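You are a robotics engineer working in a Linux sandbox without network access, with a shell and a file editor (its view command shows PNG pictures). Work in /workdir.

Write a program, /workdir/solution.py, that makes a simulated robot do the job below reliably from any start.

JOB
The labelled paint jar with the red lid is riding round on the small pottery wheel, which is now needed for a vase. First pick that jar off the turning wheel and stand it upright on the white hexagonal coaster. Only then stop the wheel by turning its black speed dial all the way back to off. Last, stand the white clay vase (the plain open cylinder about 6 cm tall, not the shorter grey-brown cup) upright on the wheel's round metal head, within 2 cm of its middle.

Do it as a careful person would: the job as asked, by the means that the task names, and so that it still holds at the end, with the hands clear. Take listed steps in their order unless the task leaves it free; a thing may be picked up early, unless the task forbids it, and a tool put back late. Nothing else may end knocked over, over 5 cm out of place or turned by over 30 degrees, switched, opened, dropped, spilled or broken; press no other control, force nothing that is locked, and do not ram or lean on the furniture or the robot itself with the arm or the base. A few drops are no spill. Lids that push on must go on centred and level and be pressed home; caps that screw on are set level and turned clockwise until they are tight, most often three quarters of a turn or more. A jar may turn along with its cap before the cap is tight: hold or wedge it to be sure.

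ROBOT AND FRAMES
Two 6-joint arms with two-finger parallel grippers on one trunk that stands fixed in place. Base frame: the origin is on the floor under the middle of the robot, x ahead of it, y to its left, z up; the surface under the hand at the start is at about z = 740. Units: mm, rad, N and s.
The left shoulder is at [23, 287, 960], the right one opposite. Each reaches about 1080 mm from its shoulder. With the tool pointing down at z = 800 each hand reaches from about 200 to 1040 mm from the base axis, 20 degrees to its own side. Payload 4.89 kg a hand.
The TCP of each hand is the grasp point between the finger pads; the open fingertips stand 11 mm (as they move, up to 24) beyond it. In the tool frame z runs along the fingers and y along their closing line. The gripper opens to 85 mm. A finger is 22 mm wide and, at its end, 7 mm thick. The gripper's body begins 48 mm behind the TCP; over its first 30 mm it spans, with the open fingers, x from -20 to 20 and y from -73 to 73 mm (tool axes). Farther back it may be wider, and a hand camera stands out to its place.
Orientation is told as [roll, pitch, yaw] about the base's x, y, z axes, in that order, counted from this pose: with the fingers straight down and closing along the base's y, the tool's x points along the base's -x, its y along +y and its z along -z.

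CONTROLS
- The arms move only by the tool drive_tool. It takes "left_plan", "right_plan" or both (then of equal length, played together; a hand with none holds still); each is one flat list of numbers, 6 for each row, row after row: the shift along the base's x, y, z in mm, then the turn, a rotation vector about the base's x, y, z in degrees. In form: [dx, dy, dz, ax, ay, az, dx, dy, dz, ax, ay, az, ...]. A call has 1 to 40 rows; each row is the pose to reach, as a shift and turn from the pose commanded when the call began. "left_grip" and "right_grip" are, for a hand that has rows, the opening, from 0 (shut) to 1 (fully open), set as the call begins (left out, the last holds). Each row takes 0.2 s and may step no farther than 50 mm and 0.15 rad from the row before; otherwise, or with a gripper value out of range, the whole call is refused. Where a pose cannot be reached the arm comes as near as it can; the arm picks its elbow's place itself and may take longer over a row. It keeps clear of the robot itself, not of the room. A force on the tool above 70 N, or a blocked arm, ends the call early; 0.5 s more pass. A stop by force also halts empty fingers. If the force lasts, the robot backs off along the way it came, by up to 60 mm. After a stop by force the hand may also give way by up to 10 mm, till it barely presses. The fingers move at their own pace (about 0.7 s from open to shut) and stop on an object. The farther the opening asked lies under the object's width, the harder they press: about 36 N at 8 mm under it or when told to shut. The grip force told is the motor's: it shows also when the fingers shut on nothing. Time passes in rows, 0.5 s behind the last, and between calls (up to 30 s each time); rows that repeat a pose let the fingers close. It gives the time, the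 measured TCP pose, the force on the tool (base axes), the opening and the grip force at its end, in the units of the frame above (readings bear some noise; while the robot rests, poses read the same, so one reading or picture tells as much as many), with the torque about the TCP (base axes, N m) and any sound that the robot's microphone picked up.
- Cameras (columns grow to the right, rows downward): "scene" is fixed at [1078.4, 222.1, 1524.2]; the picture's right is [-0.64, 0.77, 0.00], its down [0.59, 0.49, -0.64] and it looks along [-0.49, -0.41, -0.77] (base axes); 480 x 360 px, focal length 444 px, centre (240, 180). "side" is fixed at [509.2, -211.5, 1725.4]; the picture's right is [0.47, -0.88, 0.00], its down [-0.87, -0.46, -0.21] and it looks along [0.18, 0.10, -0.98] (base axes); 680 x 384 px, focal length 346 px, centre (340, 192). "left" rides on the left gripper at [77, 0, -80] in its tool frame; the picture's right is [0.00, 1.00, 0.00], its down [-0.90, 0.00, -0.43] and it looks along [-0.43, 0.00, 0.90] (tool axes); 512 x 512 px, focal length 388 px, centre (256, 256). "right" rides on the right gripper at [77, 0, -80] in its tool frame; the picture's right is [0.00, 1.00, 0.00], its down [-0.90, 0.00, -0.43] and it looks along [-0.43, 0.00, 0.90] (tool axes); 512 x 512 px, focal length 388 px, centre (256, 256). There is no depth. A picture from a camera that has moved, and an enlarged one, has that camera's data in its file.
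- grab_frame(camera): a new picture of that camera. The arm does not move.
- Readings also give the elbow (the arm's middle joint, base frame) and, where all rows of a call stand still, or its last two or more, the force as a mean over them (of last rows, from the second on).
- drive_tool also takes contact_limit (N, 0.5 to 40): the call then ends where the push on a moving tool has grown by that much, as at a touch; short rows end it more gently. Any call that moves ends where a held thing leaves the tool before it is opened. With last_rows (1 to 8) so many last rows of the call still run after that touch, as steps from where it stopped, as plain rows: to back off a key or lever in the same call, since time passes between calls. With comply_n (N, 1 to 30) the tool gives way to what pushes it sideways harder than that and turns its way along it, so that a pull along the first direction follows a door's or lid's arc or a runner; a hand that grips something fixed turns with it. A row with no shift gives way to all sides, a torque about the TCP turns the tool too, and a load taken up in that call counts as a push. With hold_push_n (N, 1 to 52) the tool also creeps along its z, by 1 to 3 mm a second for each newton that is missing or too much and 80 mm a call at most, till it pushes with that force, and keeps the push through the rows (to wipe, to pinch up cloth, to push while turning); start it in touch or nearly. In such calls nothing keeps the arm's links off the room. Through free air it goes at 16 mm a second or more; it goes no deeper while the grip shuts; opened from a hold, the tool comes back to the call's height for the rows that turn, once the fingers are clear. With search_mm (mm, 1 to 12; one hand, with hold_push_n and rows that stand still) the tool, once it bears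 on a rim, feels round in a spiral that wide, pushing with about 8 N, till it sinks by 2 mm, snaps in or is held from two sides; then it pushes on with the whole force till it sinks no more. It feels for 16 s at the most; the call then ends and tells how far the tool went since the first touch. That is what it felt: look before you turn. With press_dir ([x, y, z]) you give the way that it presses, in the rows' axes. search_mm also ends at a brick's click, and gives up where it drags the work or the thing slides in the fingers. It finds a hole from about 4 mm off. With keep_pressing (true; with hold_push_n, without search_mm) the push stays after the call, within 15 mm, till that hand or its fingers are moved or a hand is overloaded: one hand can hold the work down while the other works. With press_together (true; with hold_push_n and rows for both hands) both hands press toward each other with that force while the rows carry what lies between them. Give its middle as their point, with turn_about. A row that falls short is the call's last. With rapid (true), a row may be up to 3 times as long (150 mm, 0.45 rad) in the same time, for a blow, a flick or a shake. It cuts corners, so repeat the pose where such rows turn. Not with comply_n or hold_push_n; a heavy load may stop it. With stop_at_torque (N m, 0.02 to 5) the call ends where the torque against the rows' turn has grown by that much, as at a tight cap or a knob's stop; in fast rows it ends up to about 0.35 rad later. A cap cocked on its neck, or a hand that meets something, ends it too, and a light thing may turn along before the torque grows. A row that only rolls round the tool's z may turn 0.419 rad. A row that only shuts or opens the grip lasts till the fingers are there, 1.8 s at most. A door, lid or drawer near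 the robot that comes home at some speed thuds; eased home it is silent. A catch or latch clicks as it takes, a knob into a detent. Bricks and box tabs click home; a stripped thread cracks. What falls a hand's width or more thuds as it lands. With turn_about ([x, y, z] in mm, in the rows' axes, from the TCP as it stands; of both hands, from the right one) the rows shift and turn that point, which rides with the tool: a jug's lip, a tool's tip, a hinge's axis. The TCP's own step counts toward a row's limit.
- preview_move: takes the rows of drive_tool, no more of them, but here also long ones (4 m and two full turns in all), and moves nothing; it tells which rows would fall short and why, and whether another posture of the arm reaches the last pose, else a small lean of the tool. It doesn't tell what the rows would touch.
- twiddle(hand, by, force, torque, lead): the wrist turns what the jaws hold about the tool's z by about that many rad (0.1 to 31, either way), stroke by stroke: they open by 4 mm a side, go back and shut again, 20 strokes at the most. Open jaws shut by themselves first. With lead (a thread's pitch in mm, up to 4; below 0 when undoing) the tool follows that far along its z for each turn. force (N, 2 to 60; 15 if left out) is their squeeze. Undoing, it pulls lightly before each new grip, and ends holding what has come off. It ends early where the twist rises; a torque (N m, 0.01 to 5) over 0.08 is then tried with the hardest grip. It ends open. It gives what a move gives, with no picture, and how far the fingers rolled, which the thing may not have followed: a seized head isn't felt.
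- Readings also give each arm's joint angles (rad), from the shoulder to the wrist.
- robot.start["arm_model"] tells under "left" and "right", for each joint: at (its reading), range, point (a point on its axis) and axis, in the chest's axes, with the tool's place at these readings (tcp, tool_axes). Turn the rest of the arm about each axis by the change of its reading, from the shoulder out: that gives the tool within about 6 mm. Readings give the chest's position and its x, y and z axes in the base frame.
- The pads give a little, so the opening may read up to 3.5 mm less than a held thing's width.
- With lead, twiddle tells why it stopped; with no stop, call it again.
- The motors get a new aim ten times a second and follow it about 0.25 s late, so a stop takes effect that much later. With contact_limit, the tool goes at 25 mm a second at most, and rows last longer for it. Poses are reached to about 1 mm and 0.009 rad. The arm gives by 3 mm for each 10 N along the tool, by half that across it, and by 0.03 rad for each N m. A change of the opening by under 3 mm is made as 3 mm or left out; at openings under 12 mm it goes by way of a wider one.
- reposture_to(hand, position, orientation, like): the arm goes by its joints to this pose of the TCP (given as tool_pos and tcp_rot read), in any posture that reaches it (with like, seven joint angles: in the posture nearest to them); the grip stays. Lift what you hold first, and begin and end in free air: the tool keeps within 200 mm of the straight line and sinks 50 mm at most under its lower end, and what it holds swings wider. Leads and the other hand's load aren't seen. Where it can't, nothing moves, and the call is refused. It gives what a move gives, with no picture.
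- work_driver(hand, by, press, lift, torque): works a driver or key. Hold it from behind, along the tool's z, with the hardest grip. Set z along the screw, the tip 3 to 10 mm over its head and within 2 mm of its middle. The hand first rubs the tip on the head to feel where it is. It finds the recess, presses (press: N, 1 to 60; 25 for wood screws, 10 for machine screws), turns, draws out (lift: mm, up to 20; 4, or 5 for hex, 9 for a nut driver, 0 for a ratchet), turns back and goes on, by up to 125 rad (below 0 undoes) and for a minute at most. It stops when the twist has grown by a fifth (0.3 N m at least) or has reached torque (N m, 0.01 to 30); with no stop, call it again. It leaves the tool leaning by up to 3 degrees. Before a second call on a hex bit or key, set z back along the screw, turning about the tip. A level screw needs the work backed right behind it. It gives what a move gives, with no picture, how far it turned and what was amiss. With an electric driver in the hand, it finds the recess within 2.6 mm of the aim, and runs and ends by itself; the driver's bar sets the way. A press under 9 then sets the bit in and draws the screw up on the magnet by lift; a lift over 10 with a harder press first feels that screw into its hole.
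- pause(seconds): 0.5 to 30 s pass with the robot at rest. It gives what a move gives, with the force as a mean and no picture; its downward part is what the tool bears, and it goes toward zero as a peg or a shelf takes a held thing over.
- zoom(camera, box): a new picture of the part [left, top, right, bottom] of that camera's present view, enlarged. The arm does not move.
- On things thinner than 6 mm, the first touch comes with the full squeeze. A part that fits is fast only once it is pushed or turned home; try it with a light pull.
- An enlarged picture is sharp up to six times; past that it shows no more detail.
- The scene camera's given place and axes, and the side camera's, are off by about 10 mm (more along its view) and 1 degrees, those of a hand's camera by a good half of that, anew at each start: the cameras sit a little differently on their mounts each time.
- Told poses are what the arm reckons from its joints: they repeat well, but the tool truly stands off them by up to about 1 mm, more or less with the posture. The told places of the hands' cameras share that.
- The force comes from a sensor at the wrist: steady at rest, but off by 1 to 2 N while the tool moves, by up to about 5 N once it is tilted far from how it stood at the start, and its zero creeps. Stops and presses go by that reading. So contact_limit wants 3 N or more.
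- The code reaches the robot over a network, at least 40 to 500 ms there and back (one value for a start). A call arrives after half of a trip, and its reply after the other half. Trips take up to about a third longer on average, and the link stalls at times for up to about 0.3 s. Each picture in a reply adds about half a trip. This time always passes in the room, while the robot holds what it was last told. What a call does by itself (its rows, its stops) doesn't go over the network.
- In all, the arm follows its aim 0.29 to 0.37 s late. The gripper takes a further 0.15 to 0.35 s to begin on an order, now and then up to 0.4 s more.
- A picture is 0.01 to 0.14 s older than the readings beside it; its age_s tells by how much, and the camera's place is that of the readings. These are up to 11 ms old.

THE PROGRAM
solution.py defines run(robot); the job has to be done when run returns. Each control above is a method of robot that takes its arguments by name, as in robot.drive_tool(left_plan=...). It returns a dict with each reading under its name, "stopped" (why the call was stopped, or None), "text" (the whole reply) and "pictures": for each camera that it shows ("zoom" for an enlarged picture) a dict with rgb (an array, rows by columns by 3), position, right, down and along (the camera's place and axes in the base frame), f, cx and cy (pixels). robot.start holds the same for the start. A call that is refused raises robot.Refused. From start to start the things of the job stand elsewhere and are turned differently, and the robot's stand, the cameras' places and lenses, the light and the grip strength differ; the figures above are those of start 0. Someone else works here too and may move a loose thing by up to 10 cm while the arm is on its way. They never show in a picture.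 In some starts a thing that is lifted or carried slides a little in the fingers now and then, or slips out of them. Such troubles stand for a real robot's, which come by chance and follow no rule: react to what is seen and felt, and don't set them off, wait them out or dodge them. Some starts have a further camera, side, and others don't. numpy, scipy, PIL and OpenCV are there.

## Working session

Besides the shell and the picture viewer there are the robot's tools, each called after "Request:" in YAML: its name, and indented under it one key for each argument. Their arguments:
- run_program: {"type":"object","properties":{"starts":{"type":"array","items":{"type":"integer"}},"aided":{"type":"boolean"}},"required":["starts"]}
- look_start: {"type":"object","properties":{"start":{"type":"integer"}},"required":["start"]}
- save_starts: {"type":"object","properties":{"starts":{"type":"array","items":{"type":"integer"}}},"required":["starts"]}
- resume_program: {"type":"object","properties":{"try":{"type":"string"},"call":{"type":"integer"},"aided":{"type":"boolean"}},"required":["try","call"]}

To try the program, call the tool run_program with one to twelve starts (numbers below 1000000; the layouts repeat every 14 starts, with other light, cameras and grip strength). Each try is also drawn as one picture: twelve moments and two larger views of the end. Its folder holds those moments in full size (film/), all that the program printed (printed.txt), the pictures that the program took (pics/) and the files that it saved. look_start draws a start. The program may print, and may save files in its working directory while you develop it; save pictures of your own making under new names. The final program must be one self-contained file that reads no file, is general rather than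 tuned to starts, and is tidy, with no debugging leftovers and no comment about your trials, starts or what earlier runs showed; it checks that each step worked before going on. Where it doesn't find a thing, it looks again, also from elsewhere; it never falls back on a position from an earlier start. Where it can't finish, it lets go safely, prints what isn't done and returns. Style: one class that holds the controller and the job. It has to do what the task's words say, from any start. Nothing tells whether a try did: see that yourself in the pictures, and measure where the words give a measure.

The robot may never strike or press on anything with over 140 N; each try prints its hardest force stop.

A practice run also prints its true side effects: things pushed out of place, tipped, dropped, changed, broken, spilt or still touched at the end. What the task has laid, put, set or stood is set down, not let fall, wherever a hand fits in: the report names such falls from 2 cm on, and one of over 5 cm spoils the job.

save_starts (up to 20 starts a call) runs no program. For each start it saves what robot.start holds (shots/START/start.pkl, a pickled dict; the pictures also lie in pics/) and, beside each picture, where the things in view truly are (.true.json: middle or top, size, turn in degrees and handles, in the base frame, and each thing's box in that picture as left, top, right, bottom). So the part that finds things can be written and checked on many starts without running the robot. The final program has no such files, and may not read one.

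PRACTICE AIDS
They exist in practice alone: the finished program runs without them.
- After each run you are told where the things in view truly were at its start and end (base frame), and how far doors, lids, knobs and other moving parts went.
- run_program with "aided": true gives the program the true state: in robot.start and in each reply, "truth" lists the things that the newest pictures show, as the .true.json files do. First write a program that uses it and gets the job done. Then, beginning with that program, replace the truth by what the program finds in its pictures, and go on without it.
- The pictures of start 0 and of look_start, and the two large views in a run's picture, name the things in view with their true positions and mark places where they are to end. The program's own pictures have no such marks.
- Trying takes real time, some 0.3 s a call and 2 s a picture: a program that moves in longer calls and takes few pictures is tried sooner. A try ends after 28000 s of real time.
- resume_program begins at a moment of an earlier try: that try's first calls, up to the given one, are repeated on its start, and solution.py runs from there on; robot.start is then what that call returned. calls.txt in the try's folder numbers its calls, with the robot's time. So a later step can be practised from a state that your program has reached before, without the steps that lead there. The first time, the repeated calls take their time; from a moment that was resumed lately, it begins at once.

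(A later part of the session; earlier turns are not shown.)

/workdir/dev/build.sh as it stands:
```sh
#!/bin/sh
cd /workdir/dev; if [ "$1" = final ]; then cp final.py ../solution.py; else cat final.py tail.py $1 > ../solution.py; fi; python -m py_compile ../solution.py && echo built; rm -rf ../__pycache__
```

Request:
run_program:
  starts: [63,64,65,66,67,68]
  aided: true

```text
start 63: the program ran to its end; ended at 827 s after 292 calls; force stops 0; side effects: dry vase was dropped, not set down; red paint was dropped, not set down; picture: runs/053_start63/film.png
truly, at the start (base frame, mm): red paint jar middle [978.0, -69.0, 872.0], turned 82.0 degrees; hexagonal clay coaster middle [723.0, 256.0, 743.0], turned 64.0 degrees; wheel speed dial middle [902.0, -11.0, 794.0], turned to 60.0 degrees (shut 0.0, open 120.0); dry clay vase middle [900.0, 405.0, 771.0], turned -169.0 degrees; round clay coaster middle [583.0, -266.0, 743.0], turned -135.0 degrees; unpainted clay star middle [723.0, -264.0, 752.0], turned -135.0 degrees; lump of soft clay middle [498.0, -379.0, 766.0]; damp clay bowl middle [772.0, -206.0, 762.0], turned -135.0 degrees; ware board middle [742.0, -170.0, 744.0], turned -135.0 degrees; canvas board middle [513.0, -400.0, 746.0], turned -135.0 degrees; clay roller middle [555.0, -442.0, 765.0], turned -135.0 degrees; damp clay tile middle [762.0, -90.0, 752.0], turned -135.0 degrees; damp clay cup middle [831.0, -145.0, 774.0], turned -135.0 degrees; water bowl middle [714.0, -453.0, 768.0], turned -135.0 degrees; water jug middle [856.0, -368.0, 812.0], turned 115.0 degrees; water sprayer trigger middle [944.0, -286.0, 920.0], turned to -0.0 degrees (shut 0.0, open 20.0)
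truly, at the end (base frame, mm): red paint jar middle [720.0, 255.0, 777.0], turned 3.0 degrees; hexagonal clay coaster middle [723.0, 256.0, 743.0], turned 64.0 degrees; wheel speed dial middle [902.0, -11.0, 794.0], turned to 0.0 degrees (shut 0.0, open 120.0); dry clay vase middle [974.0, -84.0, 873.0], turned 8.0 degrees; top of the wheel head top [976.0, -85.0, 842.0], turned -175.0 degrees; lump of soft clay middle [498.0, -379.0, 766.0]; clay roller middle [555.0, -442.0, 765.0], turned -135.0 degrees; canvas board middle [513.0, -400.0, 746.0], turned -135.0 degrees; pink sponge middle [484.0, -647.0, 756.0]; care card middle [569.0, -583.0, 740.0], its own corners [[499.0, -560.0, 740.0], [582.0, -656.0, 740.0], [640.0, -606.0, 740.0], [556.0, -511.0, 740.0]], 100% lying open; emery cloth middle [383.0, -665.0, 743.0], its own corners [[366.0, -612.0, 755.0], [284.0, -631.0, 744.0], [456.0, -757.0, 745.0], [465.0, -700.0, 740.0]], 100% lying open; sanding sponge middle [258.0, -651.0, 753.0]; wooden modelling spatula middle [635.0, -518.0, 742.0], turned -45.0 degrees; rubber stamp middle [566.0, -714.0, 777.0], turned -125.0 degrees; art brush middle [775.0, -624.0, 866.0], turned -117.0 degrees; round clay coaster middle [583.0, -266.0, 743.0], turned -135.0 degrees
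truly, parts that move: wheel speed dial turns from 0 (shut) to 120 (open) degrees: 60 at the start, -0 to 60.1 on the way, 0 at the end; water sprayer trigger turns from 0 (shut) to 20 (open) degrees: -0 at the start, -0 to -0 on the way, -0 at the end; kitchen scale tare button slides from 0 (shut) to 2 (open) mm: -0 at the start, -0 to -0 on the way, -0 at the end; wheel head turns from 0 (shut) to 180 (open) degrees: 13366.7 at the start, 13366.7 to 193640 on the way, 193640 at the end; heat dial turns from 0 (shut) to 120 (open) degrees: 0 at the start, 0 to 0 on the way, 0 at the end; top drawer slides from 0 (shut) to 304 (open) mm: 0 at the start, 0 to 0 on the way, 0 at the end; power knob turns from 0 (shut) to 70 (open) degrees: 0 at the start, 0 to 0 on the way, 0 at the end
RESULT jar [720. 255. 777.] [723. 256. 743.]
RESULT vase [974. -84. 873.] [976. -85. 842.]

start 64: the program ran to its end; ended at 630 s after 220 calls; force stops 0; side effects: red paint was dropped, not set down; dry vase was dropped, not set down; picture: runs/053_start64/film.png
truly, at the start (base frame, mm): red paint jar middle [991.0, -86.0, 872.0], turned -5.0 degrees; hexagonal clay coaster middle [681.0, 84.0, 743.0], turned -57.0 degrees; wheel speed dial middle [902.0, -11.0, 794.0], turned to 60.0 degrees (shut 0.0, open 120.0); dry clay vase middle [847.0, 362.0, 771.0], turned -58.0 degrees; top of the wheel head top [976.0, -85.0, 842.0], turned 5.0 degrees; round clay coaster middle [583.0, -266.0, 743.0], turned -135.0 degrees; lump of soft clay middle [498.0, -379.0, 766.0]; unpainted clay star middle [723.0, -264.0, 752.0], turned -135.0 degrees; damp clay bowl middle [772.0, -206.0, 762.0], turned -135.0 degrees; canvas board middle [513.0, -400.0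, 746.0], turned -135.0 degrees; clay roller middle [555.0, -442.0, 765.0], turned -135.0 degrees; ware board middle [742.0, -170.0, 744.0], turned -135.0 degrees; water sprayer trigger middle [944.0, -286.0, 920.0], turned to -0.0 degrees (shut 0.0, open 20.0); damp clay tile middle [762.0, -90.0, 752.0], turned -135.0 degrees; damp clay cup middle [831.0, -145.0, 774.0], turned -135.0 degrees
truly, at the end (base frame, mm): red paint jar middle [678.0, 82.0, 777.0], turned -66.0 degrees; hexagonal clay coaster middle [681.0, 84.0, 743.0], turned -57.0 degrees; wheel speed dial middle [902.0, -11.0, 794.0], turned to 0.0 degrees (shut 0.0, open 120.0); dry clay vase middle [975.0, -86.0, 873.0], turned -141.0 degrees; top of the wheel head top [976.0, -85.0, 842.0], turned 106.0 degrees; lump of soft clay middle [498.0, -379.0, 766.0]; clay roller middle [555.0, -442.0, 765.0], turned -135.0 degrees; canvas board middle [513.0, -400.0, 746.0], turned -135.0 degrees; pink sponge middle [484.0, -647.0, 756.0]; care card middle [569.0, -583.0, 740.0], its own corners [[499.0, -560.0, 740.0], [582.0, -656.0, 740.0], [640.0, -606.0, 740.0], [556.0, -511.0, 740.0]], 100% lying open; emery cloth middle [383.0, -665.0, 743.0], its own corners [[366.0, -612.0, 755.0], [284.0, -631.0, 744.0], [456.0, -757.0, 745.0], [465.0, -700.0, 740.0]], 100% lying open; sanding sponge middle [258.0, -651.0, 753.0]; wooden modelling spatula middle [635.0, -518.0, 742.0], turned -45.0 degrees; rubber stamp middle [566.0, -714.0, 777.0], turned -125.0 degrees; art brush middle [775.0, -624.0, 866.0], turned -117.0 degrees; round clay coaster middle [583.0, -266.0, 743.0], turned -135.0 degrees
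truly, parts that move: wheel speed dial turns from 0 (shut) to 120 (open) degrees: 60 at the start, -0 to 60.3 on the way, 0 at the end; water sprayer trigger turns from 0 (shut) to 20 (open) degrees: -0 at the start, -0 to -0 on the way, -0 at the end; kitchen scale tare button slides from 0 (shut) to 2 (open) mm: -0 at the start, -0 to -0 on the way, -0 at the end; wheel head turns from 0 (shut) to 180 (open) degrees: 11789.9 at the start, 11789.9 to 148561 on the way, 148561 at the end; top drawer slides from 0 (shut) to 304 (open) mm: 0 at the start, 0 to 0 on the way, 0 at the end; heat dial turns from 0 (shut) to 120 (open) degrees: 0 at the start, 0 to 0 on the way, 0 at the end
RESULT jar [678.  82. 777.] [681.  84. 743.]
RESULT vase [975. -86. 873.] [976. -85. 842.]

start 65: the program ran to its end; ended at 682 s after 237 calls; force stops 0; side effects: red paint was dropped, not set down; dry vase was dropped, not set down; picture: runs/053_start65/film.png
truly, at the start (base frame, mm): red paint jar middle [1012.0, -34.0, 872.0], turned 89.0 degrees; hexagonal clay coaster middle [581.0, -72.0, 743.0], turned 53.0 degrees; wheel speed dial middle [937.0, 25.0, 794.0], turned to 60.0 degrees (shut 0.0, open 120.0); dry clay vase middle [1019.0, 385.0, 771.0], turned -16.0 degrees; top of the wheel head top [1011.0, -49.0, 842.0], turned 99.0 degrees; round clay coaster middle [619.0, -230.0, 743.0], turned -135.0 degrees; unpainted clay star middle [758.0, -229.0, 752.0], turned -135.0 degrees; lump of soft clay middle [533.0, -343.0, 766.0]; damp clay bowl middle [808.0, -171.0, 762.0], turned -135.0 degrees; clay roller middle [591.0, -406.0, 765.0], turned -135.0 degrees; ware board middle [778.0, -134.0, 744.0], turned -135.0 degrees; canvas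 board middle [548.0, -364.0, 746.0], turned -135.0 degrees; water bowl middle [750.0, -417.0, 768.0], turned -135.0 degrees; water jug middle [891.0, -332.0, 812.0], turned 115.0 degrees; water sprayer trigger middle [979.0, -250.0, 920.0], turned to -0.0 degrees (shut 0.0, open 20.0); damp clay tile middle [798.0, -55.0, 752.0], turned -135.0 degrees
truly, at the end (base frame, mm): red paint jar middle [579.0, -72.0, 777.0], turned 42.0 degrees; hexagonal clay coaster middle [581.0, -72.0, 743.0], turned 53.0 degrees; wheel speed dial middle [937.0, 25.0, 794.0], turned to 0.0 degrees (shut 0.0, open 120.0); dry clay vase middle [1011.0, -50.0, 873.0], turned -84.0 degrees; top of the wheel head top [1011.0, -49.0, 842.0], turned -66.0 degrees; lump of soft clay middle [533.0, -343.0, 766.0]; pink sponge middle [520.0, -612.0, 756.0]; clay roller middle [591.0, -406.0, 765.0], turned -135.0 degrees; emery cloth middle [418.0, -630.0, 743.0], its own corners [[402.0, -576.0, 755.0], [319.0, -596.0, 744.0], [492.0, -722.0, 745.0], [501.0, -665.0, 740.0]], 100% lying open; canvas board middle [548.0, -364.0, 746.0], turned -135.0 degrees; sanding sponge middle [294.0, -615.0, 753.0]; care card middle [605.0, -548.0, 740.0], its own corners [[534.0, -525.0, 740.0], [618.0, -621.0, 740.0], [675.0, -571.0, 740.0], [592.0, -475.0, 740.0]], 100% lying open; rubber stamp middle [601.0, -679.0, 777.0], turned -125.0 degrees; clay chiminea middle [283.0, -728.0, 792.0], turned -151.0 degrees; wooden modelling spatula middle [670.0, -482.0, 742.0], turned -45.0 degrees
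truly, parts that move: wheel speed dial turns from 0 (shut) to 120 (open) degrees: 60 at the start, -0 to 60 on the way, 0 at the end; water sprayer trigger turns from 0 (shut) to 20 (open) degrees: -0 at the start, -0 to -0 on the way, -0 at the end; wheel head turns from 0 (shut) to 180 (open) degrees: 14392.7 at the start, 14392.7 to 127868 on the way, 127868 at the end; kitchen scale tare button slides from 0 (shut) to 2 (open) mm: -0 at the start, -0 to -0 on the way, -0 at the end; heat dial turns from 0 (shut) to 120 (open) degrees: 0 at the start, 0 to 0 on the way, 0 at the end; power knob turns from 0 (shut) to 70 (open) degrees: 0 at the start, 0 to 0 on the way, 0 at the end; dryer door turns from 0 (shut) to 115 (open) degrees: 0 at the start, 0 to 0 on the way, 0 at the end
RESULT jar [579. -72. 777.] [581. -72. 743.]
RESULT vase [1011.  -50.  873.] [1011.  -49.  842.]

start 66: the program ran to its end; ended at 674 s after 262 calls; force stops 0; side effects: none; picture: runs/053_start66/film.png
truly, at the start (base frame, mm): red paint jar middle [989.0, -76.0, 872.0], turned 35.0 degrees; hexagonal clay coaster middle [637.0, -9.0, 743.0], turned 115.0 degrees; wheel speed dial middle [902.0, -10.0, 794.0], turned to 60.0 degrees (shut 0.0, open 120.0); dry clay vase middle [784.0, 63.0, 771.0], turned 11.0 degrees; top of the wheel head top [976.0, -85.0, 842.0], turned 45.0 degrees; round clay coaster middle [583.0, -265.0, 743.0], turned -135.0 degrees; unpainted clay star middle [723.0, -264.0, 752.0], turned -135.0 degrees; damp clay bowl middle [772.0, -206.0, 762.0], turned -135.0 degrees; water sprayer trigger middle [944.0, -286.0, 920.0], turned to -0.0 degrees (shut 0.0, open 20.0); lump of soft clay middle [498.0, -378.0, 766.0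]; ware board middle [742.0, -170.0, 744.0], turned -135.0 degrees; clay roller middle [555.0, -442.0, 765.0], turned -135.0 degrees; water jug middle [856.0, -368.0, 812.0], turned 115.0 degrees; canvas board middle [513.0, -399.0, 746.0], turned -135.0 degrees; damp clay cup middle [831.0, -144.0, 774.0], turned -135.0 degrees; damp clay tile middle [762.0, -90.0, 752.0], turned -135.0 degrees
truly, at the end (base frame, mm): red paint jar middle [634.0, -7.0, 777.0], turned 154.0 degrees; hexagonal clay coaster middle [637.0, -9.0, 743.0], turned 115.0 degrees; wheel speed dial middle [902.0, -10.0, 794.0], turned to 0.0 degrees (shut 0.0, open 120.0); dry clay vase middle [976.0, -83.0, 873.0], turned -21.0 degrees; top of the wheel head top [976.0, -85.0, 842.0], turned -83.0 degrees; lump of soft clay middle [498.0, -378.0, 766.0]; clay roller middle [555.0, -442.0, 765.0], turned -135.0 degrees; canvas board middle [513.0, -399.0, 746.0], turned -135.0 degrees; pink sponge middle [484.0, -647.0, 756.0]; care card middle [569.0, -583.0, 740.0], its own corners [[499.0, -560.0, 740.0], [582.0, -656.0, 740.0], [640.0, -606.0, 740.0], [556.0, -510.0, 740.0]], 100% lying open; emery cloth middle [383.0, -665.0, 743.0], its own corners [[366.0, -612.0, 755.0], [284.0, -631.0, 744.0], [456.0, -757.0, 745.0], [466.0, -700.0, 740.0]], 100% lying open; sanding sponge middle [258.0, -651.0, 753.0]; wooden modelling spatula middle [635.0, -517.0, 742.0], turned -45.0 degrees; rubber stamp middle [566.0, -714.0, 777.0], turned -125.0 degrees; art brush middle [775.0, -624.0, 866.0], turned -117.0 degrees; round clay coaster middle [583.0, -265.0, 743.0], turned -135.0 degrees
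truly, parts that move: wheel speed dial turns from 0 (shut) to 120 (open) degrees: 60 at the start, -0 to 60.3 on the way, 0 at the end; water sprayer trigger turns from 0 (shut) to 20 (open) degrees: -0 at the start, -0 to -0 on the way, -0 at the end; wheel head turns from 0 (shut) to 180 (open) degrees: 6418.7 at the start, 6418.7 to 124972 on the way, 124972 at the end; kitchen scale tare button slides from 0 (shut) to 2 (open) mm: -0 at the start, -0 to -0 on the way, -0 at the end; top drawer slides from 0 (shut) to 304 (open) mm: 0 at the start, 0 to 0 on the way, 0 at the end
RESULT jar [634.  -7. 777.] [637.  -9. 743.]
RESULT vase [976. -83. 873.] [976. -85. 842.]

start 67: the program ran to its end; ended at 647 s after 243 calls; force stops 0; side effects: red paint was dropped, not set down; dry vase was dropped, not set down; picture: runs/053_start67/film.png
truly, at the start (base frame, mm): red paint jar middle [987.0, -74.0, 872.0], turned 46.0 degrees; hexagonal clay coaster middle [508.0, -68.0, 743.0], turned -90.0 degrees; wheel speed dial middle [902.0, -10.0, 794.0], turned to 60.0 degrees (shut 0.0, open 120.0); dry clay vase middle [617.0, 164.0, 771.0], turned 90.0 degrees; top of the wheel head top [976.0, -85.0, 842.0], turned 56.0 degrees; water bowl middle [714.0, -452.0, 768.0], turned -135.0 degrees; clay roller middle [555.0, -442.0, 765.0], turned -135.0 degrees; unpainted clay star middle [723.0, -264.0, 752.0], turned -135.0 degrees; water jug middle [856.0, -368.0, 812.0], turned 115.0 degrees; lump of soft clay middle [498.0, -378.0, 766.0]; round clay coaster middle [583.0, -265.0, 743.0], turned -135.0 degrees; canvas board middle [513.0, -399.0, 746.0], turned -135.0 degrees; wooden modelling spatula middle [635.0, -517.0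, 742.0], turned -45.0 degrees; water sprayer trigger middle [944.0, -286.0, 920.0], turned to -0.0 degrees (shut 0.0, open 20.0); art brush middle [805.0, -606.0, 864.0], turned -40.0 degrees; art brush middle [802.0, -619.0, 866.0], turned -37.0 degrees
truly, at the end (base frame, mm): red paint jar middle [506.0, -66.0, 777.0], turned 161.0 degrees; hexagonal clay coaster middle [508.0, -68.0, 743.0], turned -90.0 degrees; wheel speed dial middle [902.0, -10.0, 794.0], turned to 0.0 degrees (shut 0.0, open 120.0); dry clay vase middle [973.0, -84.0, 873.0], turned -15.0 degrees; top of the wheel head top [976.0, -85.0, 842.0], turned -45.0 degrees; lump of soft clay middle [498.0, -378.0, 766.0]; clay roller middle [555.0, -442.0, 765.0], turned -135.0 degrees; canvas board middle [513.0, -399.0, 746.0], turned -135.0 degrees; pink sponge middle [484.0, -647.0, 756.0]; care card middle [569.0, -583.0, 740.0], its own corners [[499.0, -560.0, 740.0], [582.0, -656.0, 740.0], [640.0, -606.0, 740.0], [556.0, -510.0, 740.0]], 100% lying open; emery cloth middle [383.0, -665.0, 743.0], its own corners [[366.0, -612.0, 755.0], [284.0, -631.0, 744.0], [456.0, -757.0, 745.0], [466.0, -700.0, 740.0]], 100% lying open; sanding sponge middle [258.0, -651.0, 753.0]; wooden modelling spatula middle [635.0, -517.0, 742.0], turned -45.0 degrees; rubber stamp middle [566.0, -714.0, 777.0], turned -125.0 degrees; art brush middle [775.0, -624.0, 866.0], turned -117.0 degrees; round clay coaster middle [583.0, -265.0, 743.0], turned -135.0 degrees
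truly, parts that move: wheel speed dial turns from 0 (shut) to 120 (open) degrees: 60 at the start, -0 to 60.8 on the way, 0 at the end; water sprayer trigger turns from 0 (shut) to 20 (open) degrees: -0 at the start, -0 to -0 on the way, -0 at the end; wheel head turns from 0 (shut) to 180 (open) degrees: 12333.5 at the start, 12333.5 to 158490 on the way, 158490 at the end; kitchen scale tare button slides from 0 (shut) to 2 (open) mm: -0 at the start, -0 to -0 on the way, -0 at the end; power knob turns from 0 (shut) to 70 (open) degrees: 0 at the start, 0 to 0 on the way, 0 at the end; heat dial turns from 0 (shut) to 120 (open) degrees: 0 at the start, 0 to 0 on the way, 0 at the end; top drawer slides from 0 (shut) to 304 (open) mm: 0 at the start, 0 to 0 on the way, 0 at the end
RESULT jar [506. -66. 777.] [508. -68. 743.]
RESULT vase [973. -84. 873.] [976. -85. 842.]

start 68: the program ran to its end; ended at 342 s after 129 calls; force stops 0; side effects: none; picture: runs/053_start68/film.png
truly, at the start (base frame, mm): red paint jar middle [988.0, -74.0, 872.0], turned 42.0 degrees; hexagonal clay coaster middle [668.0, 124.0, 743.0], turned 154.0 degrees; wheel speed dial middle [902.0, -10.0, 794.0], turned to 60.0 degrees (shut 0.0, open 120.0); dry clay vase middle [886.0, 214.0, 771.0], turned 98.0 degrees; top of the wheel head top [976.0, -85.0, 842.0], turned 52.0 degrees; round clay coaster middle [583.0, -265.0, 743.0], turned -135.0 degrees; unpainted clay star middle [723.0, -264.0, 752.0], turned -135.0 degrees; damp clay bowl middle [772.0, -206.0, 762.0], turned -135.0 degrees; lump of soft clay middle [498.0, -378.0, 766.0]; ware board middle [742.0, -170.0, 744.0], turned -135.0 degrees; clay roller middle [555.0, -442.0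, 765.0], turned -135.0 degrees; canvas board middle [513.0, -399.0, 746.0], turned -135.0 degrees; water sprayer trigger middle [944.0, -286.0, 920.0], turned to -0.0 degrees (shut 0.0, open 20.0); damp clay tile middle [762.0, -90.0, 752.0], turned -135.0 degrees; water bowl middle [714.0, -452.0, 768.0], turned -135.0 degrees; water jug middle [856.0, -368.0, 812.0], turned 115.0 degrees
truly, at the end (base frame, mm): red paint jar middle [665.0, 122.0, 777.0], turned -120.0 degrees; hexagonal clay coaster middle [668.0, 124.0, 743.0], turned 154.0 degrees; wheel speed dial middle [902.0, -10.0, 794.0], turned to 0.0 degrees (shut 0.0, open 120.0); dry clay vase middle [976.0, -85.0, 873.0], turned 107.0 degrees; top of the wheel head top [976.0, -85.0, 842.0], turned -31.0 degrees; lump of soft clay middle [498.0, -378.0, 766.0]; clay roller middle [555.0, -442.0, 765.0], turned -135.0 degrees; canvas board middle [513.0, -399.0, 746.0], turned -135.0 degrees; pink sponge middle [484.0, -647.0, 756.0]; care card middle [569.0, -583.0, 740.0], its own corners [[499.0, -560.0, 740.0], [582.0, -656.0, 740.0], [640.0, -606.0, 740.0], [556.0, -510.0, 740.0]], 100% lying open; emery cloth middle [383.0, -665.0, 743.0], its own corners [[366.0, -612.0, 755.0], [284.0, -631.0, 744.0], [456.0, -757.0, 745.0], [466.0, -700.0, 740.0]], 100% lying open; sanding sponge middle [258.0, -651.0, 753.0]; wooden modelling spatula middle [635.0, -517.0, 742.0], turned -45.0 degrees; rubber stamp middle [566.0, -714.0, 777.0], turned -125.0 degrees; art brush middle [775.0, -624.0, 866.0], turned -117.0 degrees; round clay coaster middle [583.0, -265.0, 743.0], turned -135.0 degrees
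truly, parts that move: wheel speed dial turns from 0 (shut) to 120 (open) degrees: 60 at the start, -0 to 60.8 on the way, 0 at the end; water sprayer trigger turns from 0 (shut) to 20 (open) degrees: -0 at the start, -0 to -0 on the way, -0 at the end; kitchen scale tare button slides from 0 (shut) to 2 (open) mm: -0 at the start, -0 to -0 on the way, -0 at the end; wheel head turns from 0 (shut) to 180 (open) degrees: 12167.9 at the start, 12167.9 to 85064.4 on the way, 85064.4 at the end; heat dial turns from 0 (shut) to 120 (open) degrees: 0 at the start, 0 to 0 on the way, 0 at the end; power knob turns from 0 (shut) to 70 (open) degrees: 0 at the start, 0 to 0 on the way, 0 at the end
RESULT jar [665. 122. 777.] [668. 124. 743.]
RESULT vase [976. -85. 873.] [976. -85. 842.]
```

```bash
cd /workdir; python dev/rec.py '053_*' | cut -c1-420; echo; grep -h "contact_limit': 10" runs/053_*/log.txt | grep -c .; grep -h "contact_limit': 10" runs/053_*/log.txt | grep stopped | cut -c1-220; sh dev/build.sh final; grep -n "truth\|open(\|pickle\|import " solution.py; grep -n "#" solution.py; wc -l solution.py
```

```text
== 053_start63
pick set[720 256 781 37 40 ]
INJECT jar 88 of 425 nf0.32 nf0.39 F:0.93 [677.9 192.9 762.7] 149 0.0 err [-0.1 2.9 -4.3] STAND set[649 71 774 -19 -45 ] DROP#85 F:0.9 [705.9 185.3 762.1] 84 -0.14770893159067053 err [-0.1 0.3 -4.9] STAND DROP#117 F:0.89 [705.1 183.7 762.1] 87 -0.11194994053851397 err [-0.9 -0.3 -3.9] STAND set[861 114 774 -11 25 ] pick set[720 256 781 -2 40 ] RESULT jar [720. 255. 777.] [723. 256. 743.] pick set[974 -83 883 -26 45 ]
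INJECT vase 83 of 496 nf0.94 F:0.95 [949. 389.9 761.5] 61 0.053577999329846984 err [1. 2.9 -1.5] STAND set[862 114 771 -21 5 ] F:0.98 [865.7 118.4 762.5] 66 0.09860305835107566 err [0.7 1.4 -0.5] STAND set[607 -53 781 -30 55 ] pick set[974 -83 883 12 22] RESULT vase [974. -84. 873.] [976. -85. 842.]
== 053_start64
pick set[680 83 781 29 40 ]
INJECT jar 103 of 336 F:0.88 [747.4 -2.5 762.1] -4 0.264116867737141 err [3.4 -1.5 -4.9] STAND set[649 -100 774 6 -5 ] F:0.88 [635. -102. 763.3] -86 -0.11322759226230411 err [-2. 0. -3.7] STAND set[564 -16 774 26 -45 ] pick set[680 83 781 29 40 ] RESULT jar [678. 82. 777.] [681. 84. 743.] pick set[974 -84 883 -26 45 ]
INJECT vase 67 of 464 nf0.9  F:0.97 [870.4 348. 762.5] 90 0.04756514941544941 err [-0.6 2. 0.5] STAND set[861 112 781 -12 25 ] pick set[974 -84 883 12 25 ] RESULT vase [975. -86. 873.] [976. -85. 842.]
== 053_start65
pick set[579 -72 781 21 40 ]
INJECT jar 105 of 429 MOVED damp clay cup [863. -141. 774.] F:0.98 [858.7 -69.2 773.9] -144 0.10180075207986014 err [-0.3 -0.2 -2.1] STAND BLOCKED#75 set[643 66 774 -19 -45 ] pick set[579 -72 781 -32 40 ] RESULT jar [579. -72. 777.] [581. -72. 743.] pick set[1010 -49 883 -29 50 ]
INJECT vase 29 of 435 nf0.91 nf0.81 F:0.96 [1010.6 432.9 762.9] 103 0.0 err [1.6 0.9 0.9] STAND set[899 149 771 -19 15 ] F:0.98 [898.4 151.7 763.1] 69 0.07289712015769015 err [0.4 1.7 1.1] STAND set[813 65 781 -15 55 ] pick set[1010 -49 883 13 37] RESULT vase [1011. -50. 873.] [1011. -49. 842.]
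== 053_start66
pick set[636 -9 781 24 40 ]
INJECT jar 101 of 349 nf0.4  nf0.41 F:0.95 [629.6 85.3 762.1] 161 0.06024229227530319 err [-0.4 1.3 -4.9] STAND set[776 196 774 38 -45 ] pick set[636 -9 781 -26 40 ] RESULT jar [634. -7. 777.] [637. -9. 743.] pick FAIL pick set[976 -84 883 17 22]
INJECT vase 107 of 187 nf0.92 nf0.45 nf0.59 F:0.9 [682.2 39.6 765.5] 90 0.052558833122763673 err [1.2 0.6 3.5] STAND set[734 153 781 34 -55 ] pick set[976 -84 883 12 25 ] RESULT vase [976. -83. 873.] [976. -85. 842.]
== 053_start67
pick set[507 -66 781 24 40 ]
INJECT jar 121 of 466 MOVED damp clay cup [831. -149. 774.] F:0.95 [787.9 -119.7 780.5] -149 -0.046745254584036874 err [0.9 -2.7 -1.5] STAND set[649 -97 774 7 -5 ] F:0.95 [640.8 -100.6 762.1] -84 0.10580835512285283 err [1.8 -3.6 -4.9] STAND set[904 241 774 -3 55 ] pick set[507 -66 781 -35 40 ] RESULT jar [506. -66. 777.] [508. -68. 743.] pick set[974 -84 883 12 22]
INJECT vase 27 of 436 nf0.96 F:0.98 [772.9 240.6 763.1] -148 0.0 err [-1.1 0.6 1.1] STAND set[650 75 781 -19 -45 ] pick set[974 -84 883 12 22] RESULT vase [973. -84. 873.] [976. -85. 842.]
== 053_start68
pick set[669 124 781 32 40 ]
INJECT jar 122 of 371 pick set[669 124 781 32 40 ] RESULT jar [665. 122. 777.] [668. 124. 743.] pick set[976 -83 883 -26 45 ]
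INJECT vase 86 of 313 pick set[976 -83 883 -26 45 ] RESULT vase [976. -85. 873.] [976. -85. 842.]

168
built
6:import cv2
7:import numpy as np
8:from scipy.optimize import least_squares
9:from scipy.spatial.transform import Rotation
19:AIM = 18.0  # between the fingers' direction and the line of sight to what is looked at
20:ELBOW_ROOM = 270.0  # how near a hand may come to its shoulder's upright axis or to the parked hand
29:PROFILE = {"jar": ([0, 13.4, 24, 55, 59.5], [25.5, 25.7, 27, 27, 25.2]),  # depths under the top, radii there
32:HOUSING_TOP, HOUSING_HALF = 786.0, (42.0, 88.0)  # the deck round the dial
39:PLAY = 18.0  # how much wider than a thing at rest the fingers open
40:SIDESTEP = 3.5  # how far to the left of the wheel's middle the fingers come in
41:OFF_AXIS = 7.0  # how far from a fallen thing's axis it is gripped
43:ROLL = 400.0  # how far from where it was lost a fallen thing is looked for
124:    # ---- Reach and clearance ----
198:    # ---- Motion ----
272:    # ---- Pictures ----
389:    # ---- What the things look like: each score samples a margin inside and outside the thing's outline ----
469:        far_foot = (above < -length) & (name == "jar")  # The vase's underside is no whiter than the bench.
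537:    # ---- Finding things ----
694:    # ---- Picking up and setting down ----
721:            # A thing that lies higher than the bench lies among others, and has most likely rolled against one.
782:            if self.holds():  # It has slid in the fingers and is put back for a new grip.
811:        if name == "jar":  # Seen at so low an angle the lid's top may glare, so the jar's side is matched.
829:        # The fingers creep in from outside the jar's circle, so that each round nudges it toward the wheel's middle.
830:        # The wheel turns anticlockwise: the jar glances off the right finger, but would run head-on into the left one.
920:    # ---- The dial ----
956:    # ---- The job ----
985 solution.py
```

```bash
cd /workdir; sed -n '/^    def travel/,/^    # ---- Pictures/p' solution.py; sed -n '/^    def holds/,/^    def seat/p' solution.py
```

```text
    def travel(self, hand, goal, **options):
        """Rise, cross over and come down to the goal, low down ready to stop at a touch; gives whether it got there."""
        start, over = self.pose(hand), max(CARRY_HEIGHT if self.held else CROSSING_HEIGHT, goal[2])
        height = max(start[2], over)
        way = [shifted(pose, up=z - pose[2]) for pose, z in ((start, height), (goal, height), (goal, over))]
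        if not self.move(hand, way, **options) and over > goal[2]:
            self.move(hand, [goal], step=5, contact_limit=10)
        return np.linalg.norm(self.pose(hand)[:3] - goal[:3]) < 5

    def set_opening(self, hand, opening):
        self.send(hand, np.zeros((3, 6)), opening=opening)

    def park(self, hand):
        self.travel(hand, PARKED[hand], opening=FULL_OPENING)

    def use(self, hand):
        """Get the other arm out of this one's way."""
        if hand != self.hand:
            self.park(OTHER[hand])
            self.hand = hand

    # ---- Pictures ----
    def holds(self):
        return 40 < self.opening(self.hand) < 70 and self.state[self.hand + "_grip_force"] > 8

    def circles(self, name):
        return name == "jar" and self.places[name][2] > TOP["wheel"] + HEIGHT[name] / 2

    def let_go(self):
        """Open the fingers and draw the hand back and up."""
        self.set_opening(self.hand, FULL_OPENING)
        self.held = None
        pose = self.pose(self.hand)
        self.move(self.hand, [shifted(pose, back=10, up=40), shifted(pose, **HOVER)], step=20)

    def approach(self, hand, pose, **offset):
        """Bring the open hand near a grip, which counts as failed until it holds; gives whether the hand got there."""
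        self.use(hand)
        self.failed_grips.append(pose)
        return self.travel(hand, shifted(pose, **offset), opening=FULL_OPENING)

    def grasp(self, name, way, width, play=PLAY, step=5.0):
        """Bring the fingers round a thing along the way, with this step on its last leg; grip it and lift it."""
        hand = self.hand
        if (self.move(hand, way[:-1], step=5, opening=width + play, contact_limit=8)
                or self.move(hand, way[-1:], step=step, contact_limit=8)):
            self.move(hand, [shifted(self.pose(hand), up=2)])
        if np.linalg.norm((self.pose(hand) - way[-1])[:3]) < 15:
            self.set_opening(hand, 0)
        if self.circles(name):
            self.centre_grip()
        pose, opening = self.pose(hand), self.opening(hand)
        if self.holds() and opening < width + 4:
            self.held, self.failed_grips = name, []
            self.move(hand, [shifted(pose, up=30)], step=10)
            if self.opening(hand) > opening - 1.4:
                return True
            if self.holds():  # It has slid in the fingers and is put back for a new grip.
                if self.circles(name):
                    self.centre_jar()
                self.lower(shifted(self.pose(hand), up=-30))
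        self.let_go()
        return False

    def centre_jar(self):
        """Move the held jar to the turning wheel's middle, where it stays put; gives how far ahead of the TCP it is."""
        ahead, _ = self.seat(self.take_view(self.hand))
        shift = np.r_[(self.places["wheel"] - self.places["jar"])[:2], 0, 0, 0]
        self.move(self.hand, [self.pose(self.hand) + shift], step=3, contact_limit=8)
        return ahead

    def centre_grip(self):
        """The circling jar is caught anywhere along the pads; near their edges the grip is poor and is taken anew."""
        for _ in range(3):
            ahead = self.centre_jar() if self.holds() else 0
            if abs(ahead) < 5:
                return
            self.set_opening(self.hand, FULL_OPENING)
            self.move(self.hand, [shifted(self.pose(self.hand), back=-ahead)], step=3, contact_limit=8)
            self.set_opening(self.hand, 0)

    def last_look(self, name, pose):
        """How far a standing thing or the wheel is seen to be from its noted place; None if it is not there."""
        view, expected = self.take_view(self.hand), self.places[name]
        rises = np.arange(-6, 22, 1.5) if name in HEIGHT else [0]
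        offsets = combinations(np.arange(-9, 10, 3), rises) @ np.array([heading(pose[3] + 90), UP])
        if name == "jar":  # Seen at so low an angle the lid's top may glare, so the jar's side is matched.
            middle = expected - HEIGHT[name] / 2 * UP
            score, seen, _ = self.search_body([view], name, middle + offsets, [UP], 2.4)
            return seen - middle if score > SURE["jar body"] else None
        score, seen = self.search(view, name, expected + offsets)[0]
        return seen - expected if score > LIKELY else None

    def pick(self, name, hand, pose):
        """Check that a standing thing, or the wheel that it circles on, is still in its place, and grasp it."""
        circling = self.circles(name)
        if not self.approach(hand, pose, **HOVER):
            return False
        error = self.last_look("wheel" if circling else name, pose)
        if error is None:
            return False
        pose[:3] += error / 2
        if not circling:
            return self.grasp(name, [shifted(pose, up=40), pose], 2 * RADIUS[name])
        # The fingers creep in from outside the jar's circle, so that each round nudges it toward the wheel's middle.
        # The wheel turns anticlockwise: the jar glances off the right finger, but would run head-on into the left one.
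        pose[:3] += SIDESTEP * heading(pose[3] + 90)
        outside = shifted(pose, back=apart(self.places[name], self.places["wheel"]) + 45)
        way = [shifted(outside, up=50), outside, shifted(pose, back=3)]
        return self.grasp(name, way, 2 * RADIUS[name], play=FULL_OPENING, step=0.3)

    def seat(self, view):
```

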